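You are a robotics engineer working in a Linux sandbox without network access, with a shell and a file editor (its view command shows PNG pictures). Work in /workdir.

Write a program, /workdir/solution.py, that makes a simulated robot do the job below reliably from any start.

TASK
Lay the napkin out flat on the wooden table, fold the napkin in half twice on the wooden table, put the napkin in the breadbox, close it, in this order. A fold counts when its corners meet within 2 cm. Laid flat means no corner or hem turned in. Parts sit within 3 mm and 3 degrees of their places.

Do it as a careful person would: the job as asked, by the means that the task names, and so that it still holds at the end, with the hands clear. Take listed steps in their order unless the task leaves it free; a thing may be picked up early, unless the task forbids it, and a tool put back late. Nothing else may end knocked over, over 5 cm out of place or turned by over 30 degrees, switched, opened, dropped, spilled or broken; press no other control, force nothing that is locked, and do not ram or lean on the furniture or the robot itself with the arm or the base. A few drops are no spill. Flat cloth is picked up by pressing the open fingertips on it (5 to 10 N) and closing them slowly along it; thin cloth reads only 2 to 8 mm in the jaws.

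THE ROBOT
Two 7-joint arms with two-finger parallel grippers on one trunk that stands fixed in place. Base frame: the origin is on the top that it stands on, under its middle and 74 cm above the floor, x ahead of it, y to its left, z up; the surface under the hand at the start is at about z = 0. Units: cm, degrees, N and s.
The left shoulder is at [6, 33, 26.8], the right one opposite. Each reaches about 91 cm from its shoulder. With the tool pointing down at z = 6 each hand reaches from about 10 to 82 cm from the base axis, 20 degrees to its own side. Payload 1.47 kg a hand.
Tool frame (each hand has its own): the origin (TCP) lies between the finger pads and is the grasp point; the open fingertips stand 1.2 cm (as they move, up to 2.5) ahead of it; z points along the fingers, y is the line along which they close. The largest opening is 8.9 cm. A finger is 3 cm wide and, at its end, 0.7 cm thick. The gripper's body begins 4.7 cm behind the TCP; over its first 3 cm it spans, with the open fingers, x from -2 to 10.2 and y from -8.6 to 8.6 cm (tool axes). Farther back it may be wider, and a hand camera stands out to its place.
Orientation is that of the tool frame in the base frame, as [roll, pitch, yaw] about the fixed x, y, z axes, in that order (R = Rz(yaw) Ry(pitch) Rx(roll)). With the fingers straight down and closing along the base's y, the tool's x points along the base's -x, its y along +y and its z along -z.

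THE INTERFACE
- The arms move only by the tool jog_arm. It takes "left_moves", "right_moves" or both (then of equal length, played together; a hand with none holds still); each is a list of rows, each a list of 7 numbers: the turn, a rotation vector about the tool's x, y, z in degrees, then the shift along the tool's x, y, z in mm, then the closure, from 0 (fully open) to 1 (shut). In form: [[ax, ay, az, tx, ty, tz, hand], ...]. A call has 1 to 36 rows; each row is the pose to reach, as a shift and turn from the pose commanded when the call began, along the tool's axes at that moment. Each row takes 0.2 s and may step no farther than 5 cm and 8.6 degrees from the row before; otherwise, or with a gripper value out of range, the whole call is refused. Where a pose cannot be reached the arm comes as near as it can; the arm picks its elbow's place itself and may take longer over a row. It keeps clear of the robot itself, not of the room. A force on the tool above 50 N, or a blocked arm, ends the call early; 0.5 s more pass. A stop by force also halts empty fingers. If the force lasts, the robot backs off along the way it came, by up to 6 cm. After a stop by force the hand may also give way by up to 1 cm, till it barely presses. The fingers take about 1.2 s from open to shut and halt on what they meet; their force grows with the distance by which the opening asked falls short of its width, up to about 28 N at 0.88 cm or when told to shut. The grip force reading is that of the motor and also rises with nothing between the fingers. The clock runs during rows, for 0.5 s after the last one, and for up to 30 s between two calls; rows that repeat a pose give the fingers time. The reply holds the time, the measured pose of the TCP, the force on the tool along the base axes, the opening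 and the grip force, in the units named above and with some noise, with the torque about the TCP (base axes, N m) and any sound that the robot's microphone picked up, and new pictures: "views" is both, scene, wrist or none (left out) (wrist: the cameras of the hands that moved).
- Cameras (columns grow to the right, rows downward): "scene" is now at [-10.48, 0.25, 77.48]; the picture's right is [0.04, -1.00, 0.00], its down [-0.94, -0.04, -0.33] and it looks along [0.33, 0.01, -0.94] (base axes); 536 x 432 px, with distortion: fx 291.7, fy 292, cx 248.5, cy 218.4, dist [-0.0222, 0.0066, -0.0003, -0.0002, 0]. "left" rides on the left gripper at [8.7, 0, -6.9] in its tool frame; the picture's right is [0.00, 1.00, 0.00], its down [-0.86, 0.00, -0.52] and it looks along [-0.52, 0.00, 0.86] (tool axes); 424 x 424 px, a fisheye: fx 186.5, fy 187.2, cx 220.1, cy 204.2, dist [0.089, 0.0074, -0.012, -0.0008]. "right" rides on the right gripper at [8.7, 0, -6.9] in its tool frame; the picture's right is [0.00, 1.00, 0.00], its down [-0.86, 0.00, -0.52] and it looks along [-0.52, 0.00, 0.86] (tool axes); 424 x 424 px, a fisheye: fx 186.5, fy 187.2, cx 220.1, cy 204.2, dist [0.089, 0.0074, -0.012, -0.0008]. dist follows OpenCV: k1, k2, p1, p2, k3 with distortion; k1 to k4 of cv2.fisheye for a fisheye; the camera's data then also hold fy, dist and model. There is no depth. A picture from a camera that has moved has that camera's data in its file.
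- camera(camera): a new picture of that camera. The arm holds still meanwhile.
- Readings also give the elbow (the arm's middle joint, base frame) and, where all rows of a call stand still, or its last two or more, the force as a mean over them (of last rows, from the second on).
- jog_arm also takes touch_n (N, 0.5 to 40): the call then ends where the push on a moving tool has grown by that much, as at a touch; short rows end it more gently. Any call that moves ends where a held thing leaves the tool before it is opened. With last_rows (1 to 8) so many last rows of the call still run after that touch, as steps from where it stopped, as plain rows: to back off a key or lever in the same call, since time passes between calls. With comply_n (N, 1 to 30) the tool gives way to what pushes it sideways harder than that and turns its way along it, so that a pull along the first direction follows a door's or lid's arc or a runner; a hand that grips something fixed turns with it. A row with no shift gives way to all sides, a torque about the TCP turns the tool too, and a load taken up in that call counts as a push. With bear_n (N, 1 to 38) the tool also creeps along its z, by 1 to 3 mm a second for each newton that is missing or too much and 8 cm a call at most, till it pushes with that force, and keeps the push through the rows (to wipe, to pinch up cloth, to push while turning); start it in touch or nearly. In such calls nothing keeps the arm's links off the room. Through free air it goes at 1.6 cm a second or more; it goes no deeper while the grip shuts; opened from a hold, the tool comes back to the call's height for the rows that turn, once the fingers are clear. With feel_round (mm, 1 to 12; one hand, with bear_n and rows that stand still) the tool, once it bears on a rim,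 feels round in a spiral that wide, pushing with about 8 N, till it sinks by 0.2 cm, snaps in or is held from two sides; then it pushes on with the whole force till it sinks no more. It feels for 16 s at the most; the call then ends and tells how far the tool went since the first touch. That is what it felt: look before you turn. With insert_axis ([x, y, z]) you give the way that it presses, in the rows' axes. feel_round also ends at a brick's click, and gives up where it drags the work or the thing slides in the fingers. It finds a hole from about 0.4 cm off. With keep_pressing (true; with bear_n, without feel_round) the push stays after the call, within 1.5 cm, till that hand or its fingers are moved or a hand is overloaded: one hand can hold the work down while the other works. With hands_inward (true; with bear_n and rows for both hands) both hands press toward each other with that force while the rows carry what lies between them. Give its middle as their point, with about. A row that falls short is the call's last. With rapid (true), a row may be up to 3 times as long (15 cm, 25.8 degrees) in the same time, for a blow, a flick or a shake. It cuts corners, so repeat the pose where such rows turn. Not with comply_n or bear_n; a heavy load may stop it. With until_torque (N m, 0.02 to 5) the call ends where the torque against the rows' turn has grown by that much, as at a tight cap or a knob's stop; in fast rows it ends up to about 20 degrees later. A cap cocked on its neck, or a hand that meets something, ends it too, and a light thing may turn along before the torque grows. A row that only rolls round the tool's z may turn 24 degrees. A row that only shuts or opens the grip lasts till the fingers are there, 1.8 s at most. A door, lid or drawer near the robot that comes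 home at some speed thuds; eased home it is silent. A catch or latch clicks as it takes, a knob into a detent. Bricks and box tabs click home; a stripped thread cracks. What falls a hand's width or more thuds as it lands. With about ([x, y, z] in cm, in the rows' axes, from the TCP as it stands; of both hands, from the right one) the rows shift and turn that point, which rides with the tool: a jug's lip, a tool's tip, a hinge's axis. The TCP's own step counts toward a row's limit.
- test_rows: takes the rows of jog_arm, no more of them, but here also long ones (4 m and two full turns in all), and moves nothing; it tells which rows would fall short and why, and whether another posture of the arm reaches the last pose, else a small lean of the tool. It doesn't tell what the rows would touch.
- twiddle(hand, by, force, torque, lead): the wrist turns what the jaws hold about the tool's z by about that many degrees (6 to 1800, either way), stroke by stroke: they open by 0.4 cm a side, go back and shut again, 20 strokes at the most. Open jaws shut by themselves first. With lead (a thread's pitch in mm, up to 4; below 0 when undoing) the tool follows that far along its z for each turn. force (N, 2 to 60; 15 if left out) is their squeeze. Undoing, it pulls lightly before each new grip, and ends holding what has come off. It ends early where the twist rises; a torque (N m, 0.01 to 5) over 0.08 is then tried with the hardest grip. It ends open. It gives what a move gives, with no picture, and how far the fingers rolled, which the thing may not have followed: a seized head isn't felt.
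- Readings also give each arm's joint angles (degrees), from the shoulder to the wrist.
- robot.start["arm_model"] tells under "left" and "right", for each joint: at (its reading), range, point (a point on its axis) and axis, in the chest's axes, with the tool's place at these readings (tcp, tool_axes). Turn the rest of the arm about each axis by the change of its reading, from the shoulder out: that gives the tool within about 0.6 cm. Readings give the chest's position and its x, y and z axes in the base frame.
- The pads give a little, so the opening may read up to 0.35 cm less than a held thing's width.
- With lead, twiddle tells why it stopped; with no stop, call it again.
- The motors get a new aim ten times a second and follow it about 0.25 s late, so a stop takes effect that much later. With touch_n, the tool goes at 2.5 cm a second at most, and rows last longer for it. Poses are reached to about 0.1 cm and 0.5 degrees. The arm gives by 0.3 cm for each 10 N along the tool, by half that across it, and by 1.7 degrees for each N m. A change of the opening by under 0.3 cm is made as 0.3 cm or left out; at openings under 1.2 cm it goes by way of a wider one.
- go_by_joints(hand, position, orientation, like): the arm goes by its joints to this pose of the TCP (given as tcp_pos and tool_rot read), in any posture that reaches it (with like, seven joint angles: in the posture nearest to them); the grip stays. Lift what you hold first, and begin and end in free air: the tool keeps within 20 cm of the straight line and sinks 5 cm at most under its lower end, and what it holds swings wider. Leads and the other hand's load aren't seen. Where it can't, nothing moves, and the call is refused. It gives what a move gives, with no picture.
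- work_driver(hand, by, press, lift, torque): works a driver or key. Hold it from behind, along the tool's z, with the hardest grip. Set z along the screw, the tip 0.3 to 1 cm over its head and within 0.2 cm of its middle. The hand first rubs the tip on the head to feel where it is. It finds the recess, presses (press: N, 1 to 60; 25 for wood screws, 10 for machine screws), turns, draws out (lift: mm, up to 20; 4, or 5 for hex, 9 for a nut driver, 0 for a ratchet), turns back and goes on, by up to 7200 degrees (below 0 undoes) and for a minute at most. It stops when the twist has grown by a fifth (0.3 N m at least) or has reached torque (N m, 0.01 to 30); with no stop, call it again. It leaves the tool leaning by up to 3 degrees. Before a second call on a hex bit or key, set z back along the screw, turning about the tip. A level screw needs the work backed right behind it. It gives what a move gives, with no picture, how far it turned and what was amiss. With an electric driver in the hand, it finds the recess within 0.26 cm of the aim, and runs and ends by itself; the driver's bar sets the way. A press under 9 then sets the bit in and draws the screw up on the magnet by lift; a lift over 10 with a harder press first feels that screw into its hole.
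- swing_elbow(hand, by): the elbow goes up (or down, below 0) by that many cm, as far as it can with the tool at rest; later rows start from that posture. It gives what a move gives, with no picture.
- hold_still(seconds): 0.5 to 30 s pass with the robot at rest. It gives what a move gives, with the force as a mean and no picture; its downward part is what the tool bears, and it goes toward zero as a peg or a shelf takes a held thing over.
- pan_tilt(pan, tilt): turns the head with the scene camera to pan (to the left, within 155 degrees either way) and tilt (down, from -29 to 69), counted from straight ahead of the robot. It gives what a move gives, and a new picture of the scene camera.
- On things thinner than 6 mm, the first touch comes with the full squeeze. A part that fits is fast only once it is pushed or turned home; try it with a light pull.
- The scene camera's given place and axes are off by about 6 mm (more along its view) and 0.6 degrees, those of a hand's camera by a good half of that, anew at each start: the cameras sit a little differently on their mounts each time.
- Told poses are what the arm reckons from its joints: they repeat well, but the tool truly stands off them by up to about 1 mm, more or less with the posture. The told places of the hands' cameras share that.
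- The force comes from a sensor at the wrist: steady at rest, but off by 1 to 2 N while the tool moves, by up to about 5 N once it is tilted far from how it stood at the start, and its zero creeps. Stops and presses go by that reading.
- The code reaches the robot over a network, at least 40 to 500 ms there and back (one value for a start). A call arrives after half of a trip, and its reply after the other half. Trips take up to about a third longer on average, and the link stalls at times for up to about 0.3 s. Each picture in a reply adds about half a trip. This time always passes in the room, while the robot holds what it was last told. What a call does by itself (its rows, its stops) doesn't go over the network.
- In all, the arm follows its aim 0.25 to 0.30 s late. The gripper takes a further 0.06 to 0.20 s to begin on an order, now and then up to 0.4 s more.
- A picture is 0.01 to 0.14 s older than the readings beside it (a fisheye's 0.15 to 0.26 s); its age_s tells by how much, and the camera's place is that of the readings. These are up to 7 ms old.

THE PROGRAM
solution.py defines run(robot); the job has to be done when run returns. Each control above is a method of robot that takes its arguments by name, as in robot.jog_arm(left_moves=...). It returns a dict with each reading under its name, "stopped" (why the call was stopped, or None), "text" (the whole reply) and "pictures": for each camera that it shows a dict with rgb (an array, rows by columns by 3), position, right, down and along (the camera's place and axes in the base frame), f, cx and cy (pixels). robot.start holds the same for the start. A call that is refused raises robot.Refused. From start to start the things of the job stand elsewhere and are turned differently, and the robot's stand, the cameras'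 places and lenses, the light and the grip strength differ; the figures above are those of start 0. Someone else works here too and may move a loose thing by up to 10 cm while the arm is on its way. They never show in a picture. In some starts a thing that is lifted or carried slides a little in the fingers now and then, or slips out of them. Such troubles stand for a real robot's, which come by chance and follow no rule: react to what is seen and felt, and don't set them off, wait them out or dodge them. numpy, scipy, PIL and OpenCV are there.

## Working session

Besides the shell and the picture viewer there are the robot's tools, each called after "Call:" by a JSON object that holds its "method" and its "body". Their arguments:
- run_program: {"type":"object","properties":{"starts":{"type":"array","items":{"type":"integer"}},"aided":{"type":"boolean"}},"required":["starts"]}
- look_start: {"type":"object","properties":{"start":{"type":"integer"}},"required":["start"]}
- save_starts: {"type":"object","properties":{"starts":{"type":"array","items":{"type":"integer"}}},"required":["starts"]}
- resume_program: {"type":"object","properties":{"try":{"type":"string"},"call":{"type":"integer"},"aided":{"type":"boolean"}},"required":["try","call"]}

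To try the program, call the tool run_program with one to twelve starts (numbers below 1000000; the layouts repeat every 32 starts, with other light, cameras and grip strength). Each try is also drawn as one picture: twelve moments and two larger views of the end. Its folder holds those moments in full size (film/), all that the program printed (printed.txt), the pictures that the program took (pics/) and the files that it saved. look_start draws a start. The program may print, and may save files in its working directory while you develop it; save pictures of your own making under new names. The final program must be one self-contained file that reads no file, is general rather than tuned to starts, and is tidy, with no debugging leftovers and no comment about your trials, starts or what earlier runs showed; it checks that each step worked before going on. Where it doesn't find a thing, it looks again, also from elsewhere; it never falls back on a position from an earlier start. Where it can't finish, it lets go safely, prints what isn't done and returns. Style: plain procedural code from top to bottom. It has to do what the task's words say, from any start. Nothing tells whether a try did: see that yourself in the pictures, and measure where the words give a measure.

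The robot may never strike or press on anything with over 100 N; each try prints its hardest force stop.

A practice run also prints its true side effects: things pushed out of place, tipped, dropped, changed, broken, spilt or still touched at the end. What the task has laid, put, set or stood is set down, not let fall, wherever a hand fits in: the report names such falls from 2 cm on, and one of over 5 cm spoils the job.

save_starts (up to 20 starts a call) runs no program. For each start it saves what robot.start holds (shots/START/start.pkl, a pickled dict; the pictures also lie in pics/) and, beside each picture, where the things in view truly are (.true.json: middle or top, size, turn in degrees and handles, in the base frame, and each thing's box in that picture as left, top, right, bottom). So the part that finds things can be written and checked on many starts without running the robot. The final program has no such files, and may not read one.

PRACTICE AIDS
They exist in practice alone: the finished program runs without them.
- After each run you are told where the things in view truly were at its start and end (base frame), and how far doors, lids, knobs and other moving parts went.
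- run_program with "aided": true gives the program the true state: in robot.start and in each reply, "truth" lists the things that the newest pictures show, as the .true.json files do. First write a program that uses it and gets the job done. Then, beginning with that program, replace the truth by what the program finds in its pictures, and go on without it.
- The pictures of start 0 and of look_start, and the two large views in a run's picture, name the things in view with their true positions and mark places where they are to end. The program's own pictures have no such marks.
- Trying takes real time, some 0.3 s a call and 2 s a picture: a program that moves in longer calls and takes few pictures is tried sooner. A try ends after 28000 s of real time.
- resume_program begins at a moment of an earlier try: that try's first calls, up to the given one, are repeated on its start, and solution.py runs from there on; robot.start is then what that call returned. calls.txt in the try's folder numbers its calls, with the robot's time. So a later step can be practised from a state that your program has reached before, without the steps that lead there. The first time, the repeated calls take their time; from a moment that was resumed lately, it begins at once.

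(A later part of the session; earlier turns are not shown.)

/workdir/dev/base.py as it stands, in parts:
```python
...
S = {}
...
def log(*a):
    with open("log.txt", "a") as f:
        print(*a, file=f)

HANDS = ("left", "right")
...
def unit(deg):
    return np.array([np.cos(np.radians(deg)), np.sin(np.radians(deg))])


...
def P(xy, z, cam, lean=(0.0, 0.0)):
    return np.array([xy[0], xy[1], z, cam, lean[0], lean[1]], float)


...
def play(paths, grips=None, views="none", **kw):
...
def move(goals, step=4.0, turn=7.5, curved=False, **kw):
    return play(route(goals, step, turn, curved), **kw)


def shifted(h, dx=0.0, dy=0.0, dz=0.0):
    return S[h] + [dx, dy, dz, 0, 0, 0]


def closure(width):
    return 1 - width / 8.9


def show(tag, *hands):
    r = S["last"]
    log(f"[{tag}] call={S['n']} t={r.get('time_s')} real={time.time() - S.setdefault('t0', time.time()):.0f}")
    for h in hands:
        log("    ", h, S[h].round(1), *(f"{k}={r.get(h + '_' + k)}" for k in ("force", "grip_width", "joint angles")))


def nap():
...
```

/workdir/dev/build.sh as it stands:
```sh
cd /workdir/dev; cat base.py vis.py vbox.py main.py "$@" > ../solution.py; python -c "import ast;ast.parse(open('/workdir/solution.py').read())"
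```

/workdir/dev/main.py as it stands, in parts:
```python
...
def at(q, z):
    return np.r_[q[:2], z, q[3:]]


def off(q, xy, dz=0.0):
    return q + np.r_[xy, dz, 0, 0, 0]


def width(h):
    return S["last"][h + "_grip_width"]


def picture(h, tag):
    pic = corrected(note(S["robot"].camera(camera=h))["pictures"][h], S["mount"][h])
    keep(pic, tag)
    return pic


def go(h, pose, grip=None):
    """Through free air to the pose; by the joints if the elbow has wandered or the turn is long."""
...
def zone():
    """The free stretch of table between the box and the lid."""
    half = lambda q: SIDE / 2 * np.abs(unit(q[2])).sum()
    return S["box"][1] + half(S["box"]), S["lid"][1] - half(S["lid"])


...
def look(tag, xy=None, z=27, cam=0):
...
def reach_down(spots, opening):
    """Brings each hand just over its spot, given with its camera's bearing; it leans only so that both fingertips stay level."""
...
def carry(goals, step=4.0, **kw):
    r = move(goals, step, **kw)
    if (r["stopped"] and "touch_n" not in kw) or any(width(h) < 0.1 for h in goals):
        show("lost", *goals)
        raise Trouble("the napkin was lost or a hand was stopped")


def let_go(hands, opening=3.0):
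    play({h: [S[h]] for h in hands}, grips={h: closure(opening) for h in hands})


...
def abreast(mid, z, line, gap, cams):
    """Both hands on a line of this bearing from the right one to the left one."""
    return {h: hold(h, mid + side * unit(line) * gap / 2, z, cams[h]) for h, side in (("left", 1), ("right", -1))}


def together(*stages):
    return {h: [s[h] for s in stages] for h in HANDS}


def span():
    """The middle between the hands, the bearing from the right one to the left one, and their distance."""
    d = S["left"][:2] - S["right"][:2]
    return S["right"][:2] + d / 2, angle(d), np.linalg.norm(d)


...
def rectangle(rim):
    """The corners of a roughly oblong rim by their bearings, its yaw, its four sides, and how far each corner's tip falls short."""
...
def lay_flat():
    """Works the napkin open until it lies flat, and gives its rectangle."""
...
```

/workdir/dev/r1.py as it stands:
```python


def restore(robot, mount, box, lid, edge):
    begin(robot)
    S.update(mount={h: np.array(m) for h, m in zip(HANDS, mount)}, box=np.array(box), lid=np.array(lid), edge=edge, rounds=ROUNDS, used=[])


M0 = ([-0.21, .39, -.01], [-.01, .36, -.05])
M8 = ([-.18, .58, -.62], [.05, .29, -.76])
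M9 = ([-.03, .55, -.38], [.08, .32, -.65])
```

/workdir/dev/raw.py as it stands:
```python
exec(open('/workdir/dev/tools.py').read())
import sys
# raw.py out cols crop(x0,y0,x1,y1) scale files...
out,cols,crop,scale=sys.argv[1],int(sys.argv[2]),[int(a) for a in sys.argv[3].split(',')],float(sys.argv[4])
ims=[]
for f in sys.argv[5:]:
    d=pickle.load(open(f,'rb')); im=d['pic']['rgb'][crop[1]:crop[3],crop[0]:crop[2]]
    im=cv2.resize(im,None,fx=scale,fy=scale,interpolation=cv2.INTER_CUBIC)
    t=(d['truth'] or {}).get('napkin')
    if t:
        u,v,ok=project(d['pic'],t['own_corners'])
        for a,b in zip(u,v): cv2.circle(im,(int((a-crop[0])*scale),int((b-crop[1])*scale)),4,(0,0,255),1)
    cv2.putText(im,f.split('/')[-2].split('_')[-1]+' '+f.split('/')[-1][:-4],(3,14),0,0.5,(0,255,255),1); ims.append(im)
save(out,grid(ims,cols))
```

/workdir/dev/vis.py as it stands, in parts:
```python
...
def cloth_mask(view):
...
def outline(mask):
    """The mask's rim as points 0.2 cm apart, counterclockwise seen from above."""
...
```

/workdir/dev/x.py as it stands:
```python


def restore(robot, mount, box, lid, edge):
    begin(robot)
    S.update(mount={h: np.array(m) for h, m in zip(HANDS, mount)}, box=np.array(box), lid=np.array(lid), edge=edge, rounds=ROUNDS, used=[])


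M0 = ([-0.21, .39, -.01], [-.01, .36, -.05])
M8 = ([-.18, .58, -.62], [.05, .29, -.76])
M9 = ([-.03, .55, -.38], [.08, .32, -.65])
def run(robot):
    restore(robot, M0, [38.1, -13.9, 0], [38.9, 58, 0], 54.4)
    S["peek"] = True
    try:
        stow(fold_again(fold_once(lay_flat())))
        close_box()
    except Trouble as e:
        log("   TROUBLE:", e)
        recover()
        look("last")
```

View /workdir/pics/a.png

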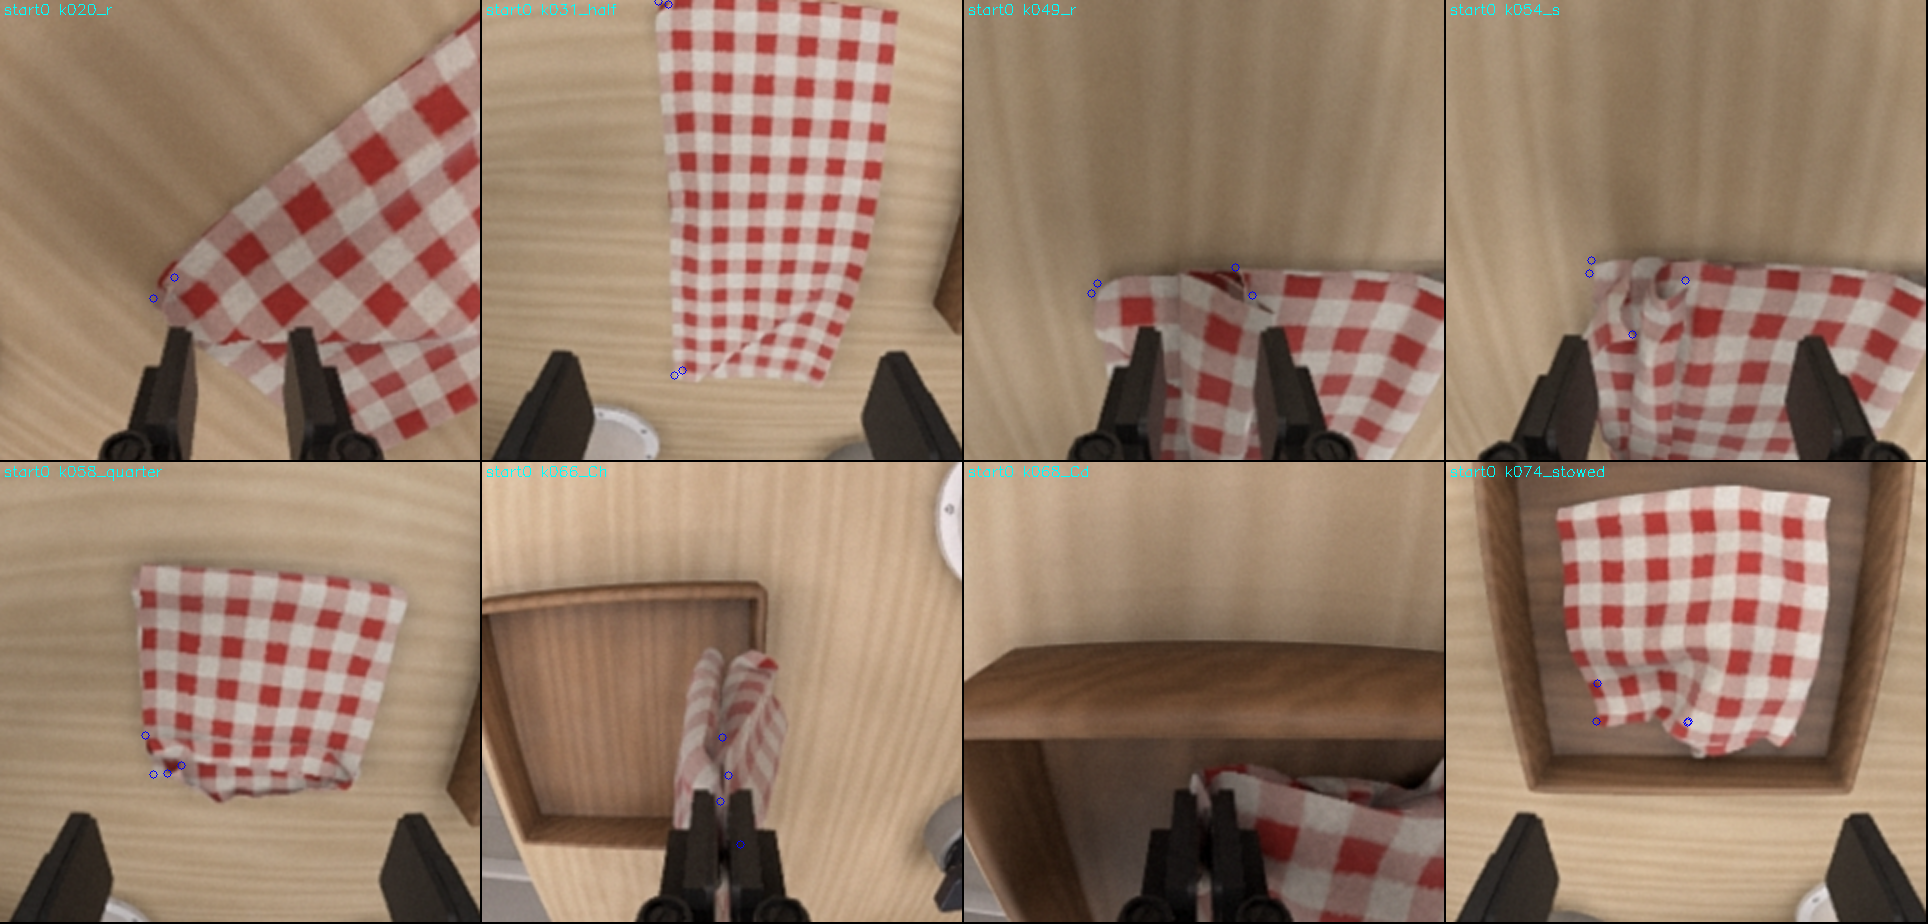

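```bash
cd /workdir/dev; cat > r2.py <<'E'
def ridge(points, way, cams, opening=5.0, force=7):
    reach_down({h: (points[h], cams[h]) for h in HANDS}, opening)
    widths = [opening] * 4 + list(np.linspace(opening, 0, 9)[1:]) + [0]
    play({h: [S[h] + [0, 0, 0, 0.3 * (i % 2), 0, 0] for i, w in enumerate(widths)] for h in HANDS}, grips={h: [closure(w) for w in widths] for h in HANDS}, bear_n=force)
    show("ridge", *HANDS)
    picture("right", "p"); picture("left", "p"); nap()


def hang_and_lay(start, way, line, drop=0.0):
    mid, line0, gap = span()
    cams = {h: S[h][3] for h in HANDS}
    turned = {h: cams[h] + line - line0 for h in HANDS}
    carry(together(abreast(mid, 19, line0, gap, cams), abreast(start, 20, line, gap, turned)), 2.5)
    show("hang", *HANDS)
    picture("right", "h"); picture("left", "h"); nap()
    carry(together(*[abreast(start + s * unit(way), z + drop, line, gap, turned) for s, z in ((0, 18), (2, 15.5), (11, 6.5), (15.2, 3.4))]), 2)
    show("down", *HANDS)
    picture("right", "d"); picture("left", "d"); nap()
    let_go(HANDS, 3)
    move({h: [off(S[h], 0.8 * unit(way), 2), off(S[h], 1.5 * unit(way), 8)] for h in HANDS}, 2)


def mid_fold_1(r):
    c, yaw = r["corners"], r["yaw"]
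    near, far = (c[135] + c[-135]) / 2, (c[45] + c[-45]) / 2
    ridge({"right": near + 1.8 * unit(yaw), "left": far - 1.8 * unit(yaw)}, yaw + 90, {"right": yaw, "left": yaw})
    hang_and_lay(np.array([span()[0][0], zone()[0] + 25]), -90, 0)
    return rectangle(outline(cloth_mask(look("half", [37, zone()[0] + 17], 22))))


def mid_fold_2(r, opening=5.0, force=7):
    c, yaw = r["corners"], r["yaw"]
    right, left = (c[-45] + c[-135]) / 2, (c[45] + c[135]) / 2
    ridge({"right": right + 1.8 * unit(yaw + 90), "left": left - 1.8 * unit(yaw + 90)}, yaw, {"right": yaw - 90, "left": yaw + 90}, opening, force)
    hang_and_lay(np.array([30, span()[0][1]]), 0, 90)
    return rectangle(outline(cloth_mask(look("quarter", [37, zone()[0] + 17], 18))))
E
cat r1.py r2.py > x.py; cat >> x.py <<'E'
def run(robot):
    restore(robot, M0, [38.1, -13.9, 0], [38.9, 58, 0], 54.4)
    try:
        mid_fold_2(mid_fold_1(lay_flat()))
    except Trouble as e:
        log("   TROUBLE:", e)
E
sh build.sh x.py
```

```text
(no output)
```

Call:
{"method": "resume_program", "body": {"try": "014_start0", "call": 54, "aided": true}}

```text
start 0: the program ran to its end; ended at 208 s after 39 calls; force stops 0; side effects: none; picture: runs/018_start0/film.png
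truly, at the start (base frame, cm): napkin middle [7.6, 58.5, 1.8], its own corners [[5.6, 62.8, 0.1], [13.8, 66.0, 1.2], [14.9, 55.0, 0.4], [-1.5, 51.3, 0.1]], 27% lying open; wooden table top [15.3, 16.0, 0.0], turned -90.0 degrees; breadbox inside top [38.3, -14.0, 0.6], turned 90.0 degrees; breadbox lid middle [39.3, 58.0, 2.1], turned 90.0 degrees; breadbox middle [38.3, -14.0, 2.5], turned 90.0 degrees
truly, at the end (base frame, cm): napkin middle [37.9, 12.2, 1.0], its own corners [[28.1, 16.5, 0.6], [40.0, 8.4, 0.1], [33.8, 21.1, 0.1], [30.7, 22.0, 0.1]], 27% lying open; wooden table top [15.3, 16.0, 0.0], turned -90.0 degrees; breadbox inside top [38.3, -14.0, 0.6], turned 90.0 degrees; breadbox lid middle [39.3, 58.0, 2.1], turned 90.0 degrees; breadbox middle [38.3, -14.0, 2.5], turned 90.0 degrees
```

```bash
cd /workdir; sed 's/joint angles.*//' runs/018_start0/log.txt | cut -c1-200; python dev/raw.py pics/a.png 5 70,40,370,310 1.35 $(ls runs/018_start0/k*.pkl)
```

```text
[u01] call=3 t=146.7 real=-0
     napkin [[17.8, 5.5, 0.1], [51.3, 6.8, 1.0], [52.0, 39.7, 0.1], [18.2, 39.0, 0.3]] 0.99 1.0 apart [32.9 33.5 33.5 33.8 46.2 48.4]
   rect {45: [51.8, 39.7], 135: [18.0, 39.6], -135: [17.6, 5.4], -45: [51.7, 5.6]} yaw 0 sides [33.8 34.2 34.1 34.1] short [0.8 0.3 0.2 0.9] area 1156 dent 0.6
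[ridge] call=8 t=159.8 real=17
     left [50.2 22.6  2.6 -0.1 -0.6  0.2] force=[-1.6, 0.2, 8.0] grip_width=0.28 
     right [19.7 22.7  2.6  0.1 -0.2 -0.5] force=[0.5, -0.5, 7.4] grip_width=0.2 
     napkin [[18.0, 7.6, 0.1], [51.5, 9.2, 1.0], [53.3, 35.8, 0.1], [19.0, 37.5, 0.3]] 0.86 2.0 apart [26.7 29.9 33.6 34.3 43.1 45.2]
[hang] call=11 t=163.0 real=34
     left [50.1 23.1 19.6 -0.1  0.5 -0.3] force=[-0.6, 0.3, -0.6] grip_width=0.28 
     right [19.8 23.1 19.6  0.1  0.2  0.3] force=[0.1, -0.1, -0.4] grip_width=0.2 
     napkin [[18.8, 23.3, 1.1], [52.1, 22.2, 3.4], [53.0, 23.4, 2.5], [19.1, 24.4, 2.0]] 0.09 18.5 apart [ 1.5  1.7 33.1 33.4 33.9 34.2]
[down] call=14 t=167.2 real=58
     left [50.3  7.7  3.6  0.4 -0.1  0.2] force=[-0.4, -0.3, 1.6] grip_width=0.28 
     right [19.8  7.8  3.5  0.6  0.2  0.3] force=[0.0, -0.1, 0.0] grip_width=0.2 
     napkin [[18.3, 21.3, 0.4], [52.6, 20.7, 0.1], [53.0, 21.7, 0.4], [19.0, 22.3, 0.2]] 0.46 2.9 apart [ 1.1  1.2 33.6 34.  34.3 34.7]
[half] call=21 t=176.2 real=85
     napkin [[18.3, 21.3, 0.4], [52.4, 20.9, 0.1], [52.9, 21.9, 0.4], [19.0, 22.3, 0.2]] 0.47 2.7 apart [ 1.2  1.2 33.4 33.9 34.1 34.6]
   rect {45: [53.1, 21.3], 135: [18.3, 23.1], -135: [18.0, 6.6], -45: [52.6, 5.8]} yaw -1 sides [34.8 16.5 34.6 15.6] short [ 0.2  1.  -0.8  0.8] area 556 dent 0.6
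[ridge] call=26 t=189.6 real=122
     left [35.9 20.3  2.7 88.8 -0.3 -0.1] force=[-0.8, -0.3, 5.9] grip_width=1.12 
     right [ 35.4   8.2   2.7 -91.4  -0.   -0.3] force=[-0.6, 0.0, 6.6] grip_width=0.28 
     napkin [[20.4, 21.2, 0.4], [51.2, 20.7, 0.1], [51.5, 21.7, 0.1], [21.2, 22.2, 0.2]] 0.44 2.8 apart [ 1.   1.3 30.  30.3 30.8 31.1]
[hang] call=29 t=193.1 real=146
     left [29.9 20.4 19.6 91.2  0.4  0.1] force=[-1.1, 0.4, -0.3] grip_width=1.12 
     right [ 29.9   8.1  19.5 -89.2  -0.1   0.3] force=[0.0, 0.0, -0.4] grip_width=0.25 
     napkin [[26.3, 16.5, 0.3], [38.9, 8.6, 0.1], [30.3, 21.0, 1.4], [27.4, 21.9, 2.8]] 0.13 18.5 apart [ 3.3  6.1  6.1 14.9 15.1 17.8]
[down] call=32 t=197.3 real=175
     left [45.3 20.4  3.4 91.2 -0.1 -0.4] force=[-0.2, 0.3, -0.5] grip_width=1.12 
     right [ 45.2   8.2   3.4 -89.1   0.2  -0.1] force=[-0.1, 0.0, 0.2] grip_width=0.25 
     napkin [[28.2, 16.3, 0.5], [40.0, 8.4, 0.1], [33.8, 21.1, 0.1], [30.7, 21.9, 0.1]] 0.26 3.9 apart [ 3.2  6.1  7.4 14.1 14.2 16.4]
[quarter] call=39 t=207.6 real=211
     napkin [[28.1, 16.5, 0.6], [40.0, 8.4, 0.1], [33.8, 21.1, 0.1], [30.7, 22.0, 0.1]] 0.27 3.8 apart [ 3.2  6.1  7.3 14.1 14.4 16.5]
   rect {45: [46.5, 23.1], 135: [29.1, 22.7], -135: [30.1, 2.3], -45: [46.4, 4.5]} yaw 2 sides [17.4 20.4 16.5 18.6] short [-0.1  2.   1.5  2.3] area 316 dent 1.9
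```

View /workdir/pics/a.png

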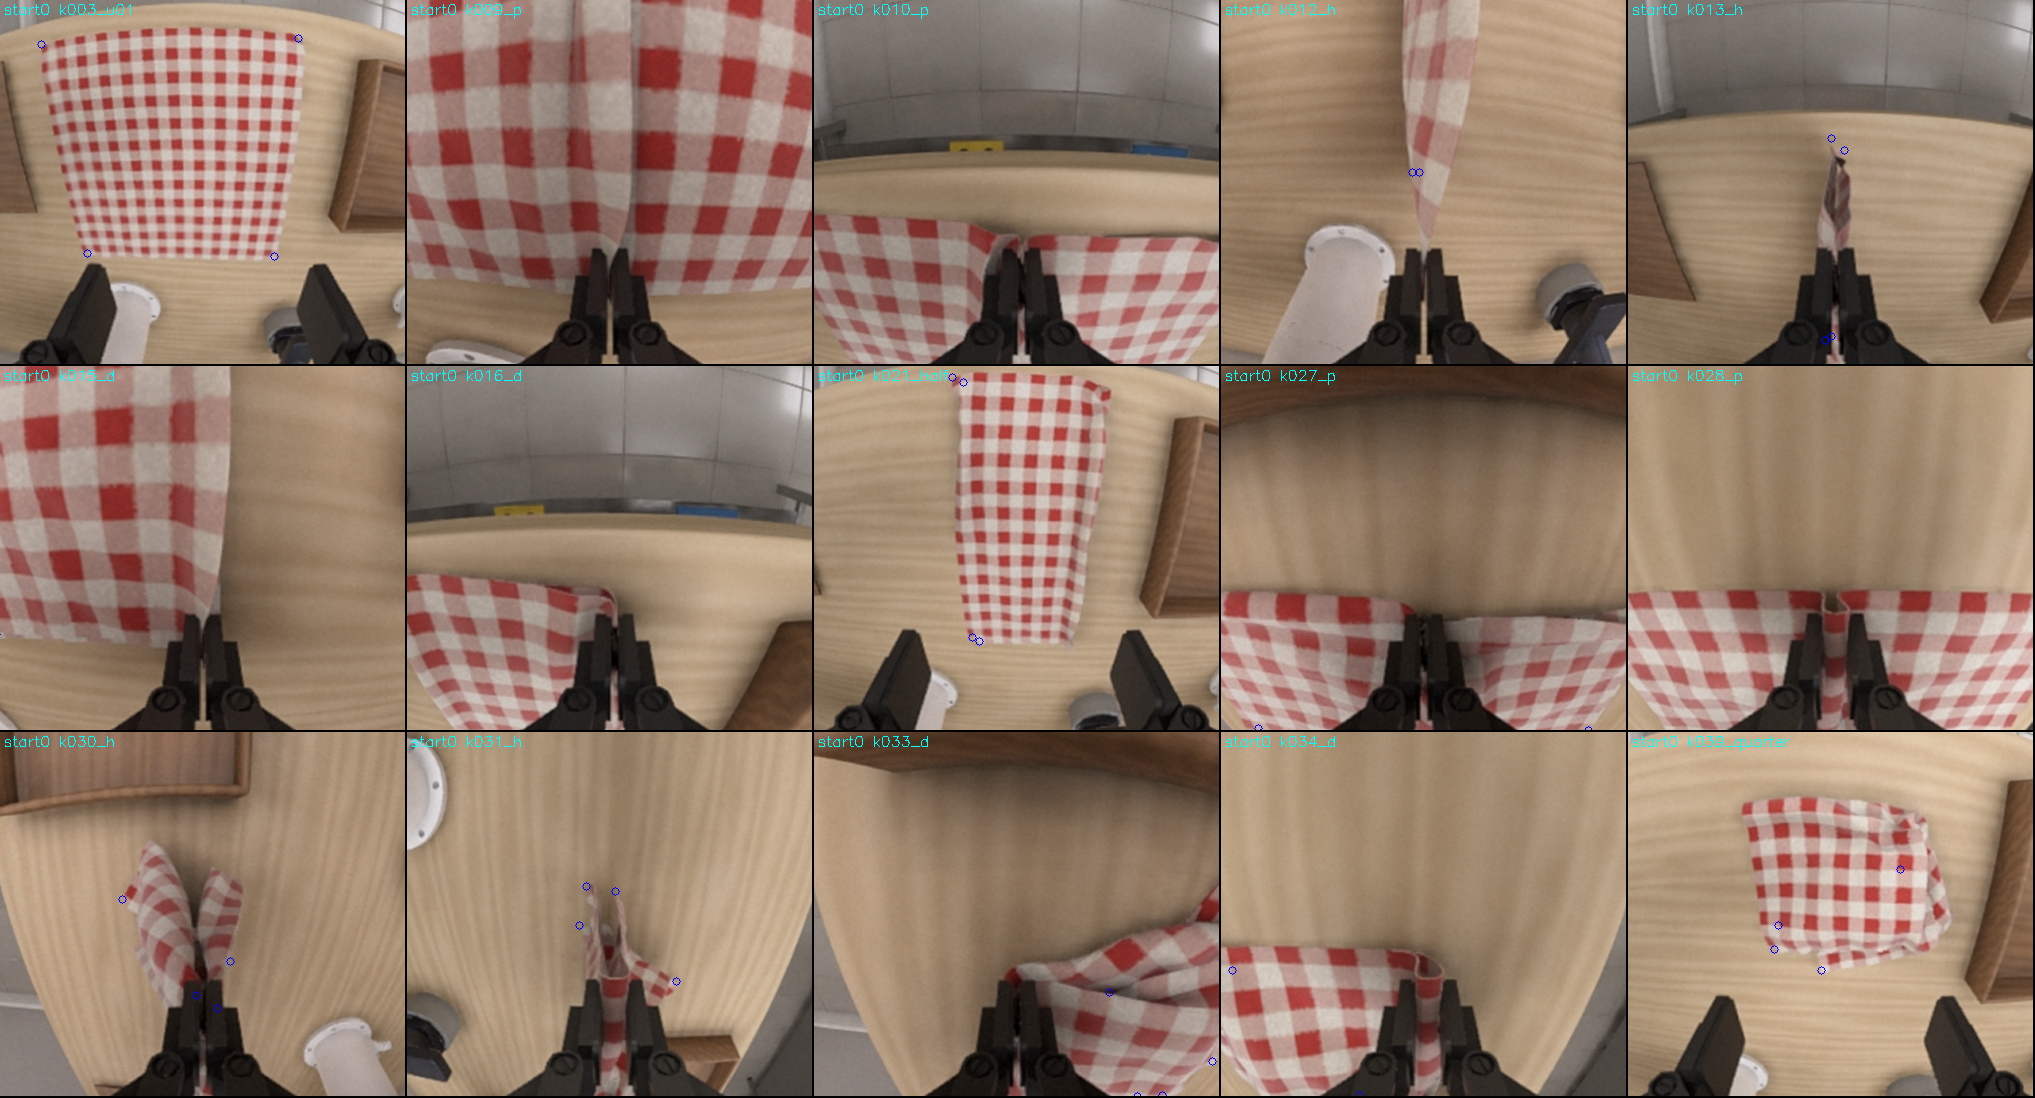

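```bash
cd /workdir/dev; cat r1.py r2.py > x.py; cat >> x.py <<'E'
def run(robot):
    restore(robot, M0, [38.1, -13.9, 0], [38.9, 58, 0], 54.4)
    h = "left"
    variants = [(35.5, 5, 0, 0, 8, 1.8, 7), (35.5, 3.5, 0, 0, 6, 1.8, 7), (35.5, 7.5, 0, 0, 10, 1.8, 7), (35.5, 5, 30, 0, 8, 2.4, 7), (35.5, 5, 0, 0.5, 8, 1.8, 7),
                (36.0, 5, 0, 0, 8, 1.8, 7), (35.5, 5, 0, 0, 1, 1.8, 7), (35.5, 5, 0, 0, 8, 0.3, 7), (35.5, 5, 0, 0, 8, 1.8, 14), (35.5, 5, 0, 0, 8, 1.8, 3.5)]
    go(h, P([35.5, 20], 9, 90), 0.3)
    for i, (x, opening, skew, asym, n, inset, force) in enumerate(variants):
        q = P([x, 22.1 - inset], 3.1, 90 + skew)
        move({h: [at(q, 5.5), q]}, 1.5, grips={h: closure(opening)})
        widths = [opening] * 4 + list(np.linspace(opening, 0, n + 1)[1:]) + [0]
        play({h: [off(S[h], unit(skew) * asym * (opening - w)) + [0, 0, 0, 0.3 * (k % 2), 0, 0] for k, w in enumerate(widths)]}, grips={h: [closure(w) for w in widths]}, bear_n=force)
        w1 = width(h)
        q = S[h]
        move({h: [shifted(h, dz=3.5)] * 2}, 1.5)
        log("variant", variants[i], "width", w1, width(h))
        picture(h, f"v{i}"); nap()
        move({h: at(q, 3.0)}, 1.5)
        widths = [0] * 3 + list(np.linspace(0, opening + 1.5, 7)[1:])
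        play({h: [off(S[h], -unit(skew) * asym * w) + [0, 0, 0, 0.3 * (k % 2), 0, 0] for k, w in enumerate(widths)]}, grips={h: [closure(w) for w in widths]}, bear_n=5)
        move({h: shifted(h, dz=3)})
E
sh build.sh x.py
```

```text
(no output)
```

Call:
{"method": "resume_program", "body": {"try": "018_start0", "call": 74, "aided": true}}

```text
start 0: the program crashed; ended at 212 s after 21 calls; force stops 0; side effects: napkin is still touched; picture: runs/019_start0/film.png
truly, at the start (base frame, cm): napkin middle [7.6, 58.5, 1.8], its own corners [[5.6, 62.8, 0.1], [13.8, 66.0, 1.2], [14.9, 55.0, 0.4], [-1.5, 51.3, 0.1]], 27% lying open; wooden table top [15.3, 16.0, 0.0], turned -90.0 degrees; breadbox inside top [38.3, -14.0, 0.6], turned 90.0 degrees; breadbox lid middle [39.3, 58.0, 2.1], turned 90.0 degrees; breadbox middle [38.3, -14.0, 2.5], turned 90.0 degrees
truly, at the end (base frame, cm): napkin middle [36.9, 15.7, 0.5], its own corners [[24.4, 25.2, 0.5], [50.3, 23.4, 0.1], [49.4, 25.1, 0.1], [25.9, 25.4, 0.4]], 42% lying open; wooden table top [15.3, 16.0, 0.0], turned -90.0 degrees; breadbox inside top [38.3, -14.0, 0.6], turned 90.0 degrees; breadbox lid middle [39.3, 58.0, 2.1], turned 90.0 degrees; breadbox middle [38.3, -14.0, 2.5], turned 90.0 degrees
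Traceback (most recent call last):
  File "solution.py", line 1169, in run
    play({h: [off(S[h], -unit(skew) * asym * w) + [0, 0, 0, 0.3 * (k % 2), 0, 0] for k, w in enumerate(widths)]}, grips={h: [closure(w) for w in widths]}, bear_n=5)
    ~~~~^^^^^^^^^^^^^^^^^^^^^^^^^^^^^^^^^^^^^^^^^^^^^^^^^^^^^^^^^^^^^^^^^^^^^^^^^^^^^^^^^^^^^^^^^^^^^^^^^^^^^^^^^^^^^^^^^^^^^^^^^^^^^^^^^^^^^^^^^^^^^^^^^^^^^^^^^^^^
  File "solution.py", line 85, in play
    r = note(S["robot"].jog_arm(**args, views=views if i + 36 >= n else "none", **kw))
             ~~~~~~~~~~~~~~~~~~^^^^^^^^^^^^^^^^^^^^^^^^^^^^^^^^^^^^^^^^^^^^^^^^^^^^^^
Refused: -0.011235955056179803 is not a number from 0 to 1
```

```bash
cd /workdir; sed -n 70,78p runs/018_start0/calls.txt; sed 's/joint angles.*//' runs/019_start0/log.txt | cut -c1-200; python dev/raw.py pics/a.png 5 150,170,290,310 2.8 $(ls runs/019_start0/k*.pkl)
```

```text
70 167.9 s camera
71 169.4 s jog_arm
72 171.4 s jog_arm
73 174.1 s jog_arm
74 176.2 s jog_arm
75 176.5 s camera
76 179.9 s jog_arm
77 182.3 s jog_arm
78 183.6 s jog_arm
variant (35.5, 5, 0, 0, 8, 1.8, 7) width 1.12 1.12
     napkin [[20.8, 23.1, 0.5], [51.3, 22.2, 0.1], [50.4, 24.0, 0.1], [22.1, 24.1, 0.3]] 0.45 4.8 apart [ 1.7  2.  28.3 29.3 29.6 30.5]
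variant (35.5, 3.5, 0, 0, 6, 1.8, 7) width 0.2 0.2
     napkin [[21.2, 23.7, 0.5], [52.1, 21.9, 0.1], [51.3, 23.8, 0.1], [22.7, 24.7, 0.3]] 0.46 4.5 apart [ 1.8  2.1 28.6 29.5 30.1 31. ]
variant (35.5, 7.5, 0, 0, 10, 1.8, 7) width 0.39 0.39
     napkin [[24.9, 25.1, 0.5], [50.3, 23.4, 0.1], [49.4, 25.2, 0.1], [26.5, 25.2, 0.3]] 0.41 6.3 apart [ 1.6  2.  22.9 23.9 24.5 25.5]
```

View /workdir/pics/a.png

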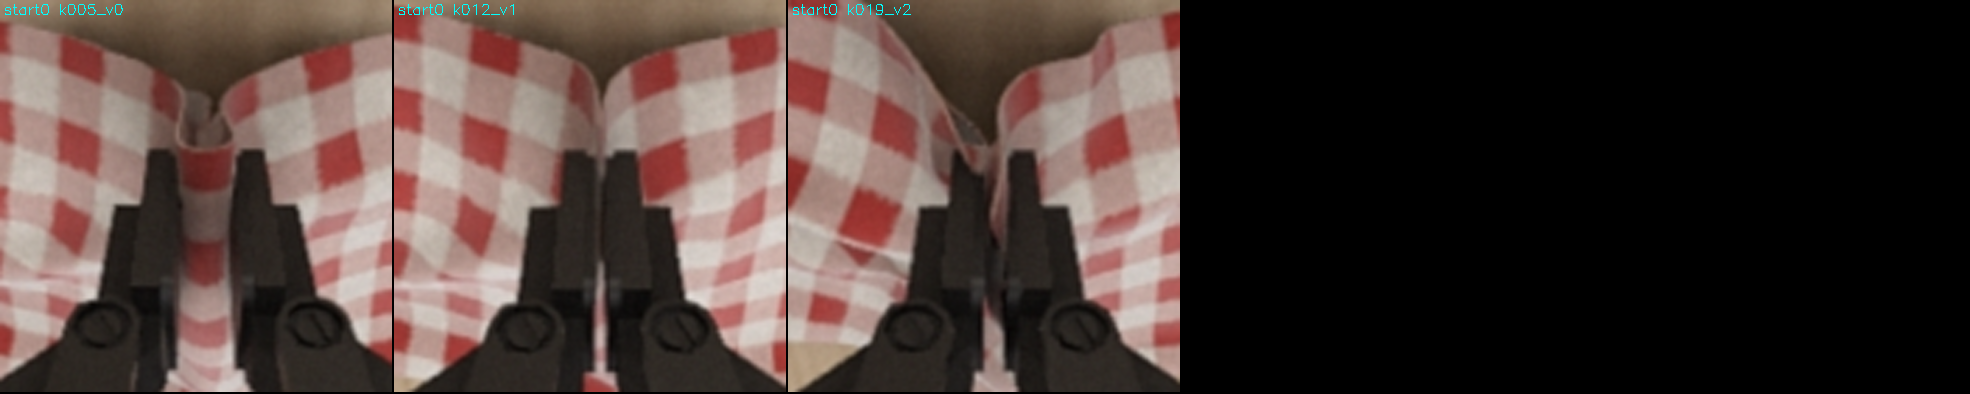

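```bash
cd /workdir/dev; sed -i 's/    return 1 - width \/ 8.9/    return float(np.clip(1 - width \/ 8.9, 0, 1))/' base.py; cat r1.py r2.py > x.py; cat >> x.py <<'E'
def run(robot):
    restore(robot, M0, [38.1, -13.9, 0], [38.9, 58, 0], 54.4)
    h = "left"
    variants = [(35.5, 7.5, 0, 0, 10, 1.8, 7), (44, 7.5, 0, 0, 10, 1.8, 7), (28.4, 7.5, 0, 0, 10, 1.8, 7), (39.8, 7.5, 0, 0, 10, 1.8, 7), (32.1, 7.5, 0, 0, 10, 1.8, 7), (46.5, 7.5, 0, 0, 10, 1.8, 7),
                (36.0, 8.6, 0, 0, 10, 1.8, 7), (43.3, 8.6, 0, 0, 10, 1.8, 7), (29.5, 8.6, 0, 0, 10, 1.8, 7), (38.5, 6.3, 0, 0, 10, 1.8, 7), (33.3, 6.3, 0, 0, 10, 1.8, 7), (45.2, 6.3, 0, 0, 10, 1.8, 7)]
    go(h, P([35.5, 20], 9, 90), 0.3)
    for i, (x, opening, skew, asym, n, inset, force) in enumerate(variants):
        q = P([x, 22.1 - inset - (x - 35) * 0.05], 2.8, 90 + skew)
        move({h: [at(q, 5.5), q]}, 2.5, grips={h: closure(opening)})
        widths = [opening] * 4 + list(np.linspace(opening, 0, n + 1)[1:]) + [0]
        play({h: [off(S[h], unit(skew) * asym * (opening - w)) + [0, 0, 0, 0.3 * (k % 2), 0, 0] for k, w in enumerate(widths)]}, grips={h: [closure(w) for w in widths]}, bear_n=force)
        log("variant", variants[i], "width", width(h), S["last"]["left_force"])
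        picture(h, f"v{i}"); nap()
        widths = [0] * 1 + list(np.linspace(0, opening + 0.3, 7)[1:])
        play({h: [off(S[h], -unit(skew) * asym * w) + [0, 0, 0, 0.3 * (k % 2), 0, 0] for k, w in enumerate(widths)]}, grips={h: [closure(w) for w in widths]}, bear_n=5)
        move({h: shifted(h, dz=3)})
E
sh build.sh x.py
```

```text
(no output)
```

Call:
{"method": "resume_program", "body": {"try": "018_start0", "call": 74, "aided": true}}

```text
start 0: the program ran to its end; ended at 301 s after 61 calls; force stops 0; side effects: none; picture: runs/020_start0/film.png
truly, at the start (base frame, cm): napkin middle [7.6, 58.5, 1.8], its own corners [[5.6, 62.8, 0.1], [13.8, 66.0, 1.2], [14.9, 55.0, 0.4], [-1.5, 51.3, 0.1]], 27% lying open; wooden table top [15.3, 16.0, 0.0], turned -90.0 degrees; breadbox inside top [38.3, -14.0, 0.6], turned 90.0 degrees; breadbox lid middle [39.3, 58.0, 2.1], turned 90.0 degrees; breadbox middle [38.3, -14.0, 2.5], turned 90.0 degrees
truly, at the end (base frame, cm): napkin middle [37.5, 16.9, 0.6], its own corners [[24.4, 25.4, 0.7], [49.1, 24.7, 0.1], [48.9, 26.6, 0.1], [26.3, 26.2, 0.3]], 40% lying open; wooden table top [15.3, 16.0, 0.0], turned -90.0 degrees; breadbox inside top [38.3, -14.0, 0.6], turned 90.0 degrees; breadbox lid middle [39.3, 58.0, 2.1], turned 90.0 degrees; breadbox middle [38.3, -14.0, 2.5], turned 90.0 degrees
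```

```bash
cd /workdir; sed 's/joint angles.*//' runs/020_start0/log.txt | cut -c1-200; python dev/raw.py pics/a.png 6 160,180,280,300 2.8 $(ls runs/020_start0/k*.pkl)
```

```text
variant (35.5, 7.5, 0, 0, 10, 1.8, 7) width 1.15 [-1.1, -1.1, 6.3]
     napkin [[21.9, 23.5, 0.5], [49.6, 23.5, 0.1], [49.4, 24.6, 0.1], [23.0, 24.3, 0.3]] 0.43 3.1 apart [ 1.1  1.4 26.4 26.6 27.5 27.7]
variant (44, 7.5, 0, 0, 10, 1.8, 7) width 1.01 [-0.9, 0.0, 6.1]
     napkin [[20.3, 22.4, 0.4], [48.2, 22.8, 0.1], [47.9, 24.1, 0.1], [21.3, 23.3, 0.3]] 0.42 3.6 apart [ 1.3  1.3 26.6 26.9 27.7 27.9]
variant (28.4, 7.5, 0, 0, 10, 1.8, 7) width 0.36 [-0.2, 0.3, 7.7]
     napkin [[24.4, 23.2, 1.3], [50.6, 23.2, 0.1], [50.4, 24.6, 0.1], [24.8, 23.1, 1.2]] 0.42 2.9 apart [ 0.4  1.4 25.7 25.8 26.1 26.2]
variant (39.8, 7.5, 0, 0, 10, 1.8, 7) width 0.73 [0.0, -0.7, 6.5]
     napkin [[24.2, 24.8, 0.6], [49.1, 24.1, 0.1], [46.1, 26.3, 0.1], [25.7, 25.6, 0.4]] 0.39 3.5 apart [ 1.7  3.7 20.4 22.  23.4 24.9]
variant (32.1, 7.5, 0, 0, 10, 1.8, 7) width 0.36 [-0.6, -0.2, 7.6]
     napkin [[27.3, 24.3, 0.8], [50.5, 24.0, 0.1], [49.3, 26.2, 0.1], [28.9, 24.9, 1.1]] 0.37 3.5 apart [ 1.7  2.5 20.5 21.6 22.1 23.2]
variant (46.5, 7.5, 0, 0, 10, 1.8, 7) width 0.31 [-0.3, -0.2, 6.8]
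     napkin [[24.9, 24.7, 0.5], [48.6, 23.6, 0.1], [47.8, 24.8, 0.2], [26.6, 25.6, 0.8]] 0.38 2.8 apart [ 1.4  1.9 21.2 22.1 22.9 23.7]
variant (36.0, 8.6, 0, 0, 10, 1.8, 7) width 0.56 [0.1, -0.6, 6.3]
     napkin [[28.0, 25.8, 0.8], [48.1, 25.3, 0.1], [46.4, 27.4, 0.4], [29.7, 26.2, 0.7]] 0.38 3.6 apart [ 1.7  2.7 16.7 18.4 18.5 20.1]
variant (43.3, 8.6, 0, 0, 10, 1.8, 7) width 0.59 [-0.8, 0.3, 6.9]
     napkin [[25.4, 25.4, 0.8], [46.5, 23.9, 0.6], [46.1, 25.9, 0.6], [26.8, 26.1, 0.6]] 0.36 3.0 apart [ 1.6  2.  19.3 19.8 20.7 21.2]
variant (29.5, 8.6, 0, 0, 10, 1.8, 7) width 1.09 [-0.2, 0.7, 8.5]
     napkin [[27.2, 23.8, 1.3], [48.3, 24.6, 0.1], [46.4, 26.9, 0.1], [28.2, 23.3, 2.1]] 0.35 3.5 apart [ 1.4  3.  18.7 19.5 20.2 21.1]
variant (38.5, 6.3, 0, 0, 10, 1.8, 7) width 0.31 [-0.8, -0.1, 8.6]
     napkin [[27.6, 25.9, 0.6], [48.0, 25.5, 0.1], [45.4, 28.0, 0.1], [28.8, 26.0, 1.5]] 0.38 4.6 apart [ 1.5  3.6 16.8 17.9 19.3 20.4]
variant (33.3, 6.3, 0, 0, 10, 1.8, 7) width 0.28 [0.0, -0.7, 7.0]
     napkin [[28.3, 26.0, 1.2], [48.1, 25.2, 0.1], [46.6, 27.6, 0.1], [30.2, 26.0, 1.2]] 0.37 3.0 apart [ 1.9  2.8 16.5 18.  18.4 19.8]
variant (45.2, 6.3, 0, 0, 10, 1.8, 7) width 0.95 [0.1, 0.3, 8.5]
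     napkin [[24.4, 25.4, 0.7], [47.9, 24.3, 0.1], [47.7, 26.3, 0.1], [26.3, 26.2, 0.3]] 0.37 3.5 apart [ 2.   2.1 21.4 21.7 23.3 23.5]
```

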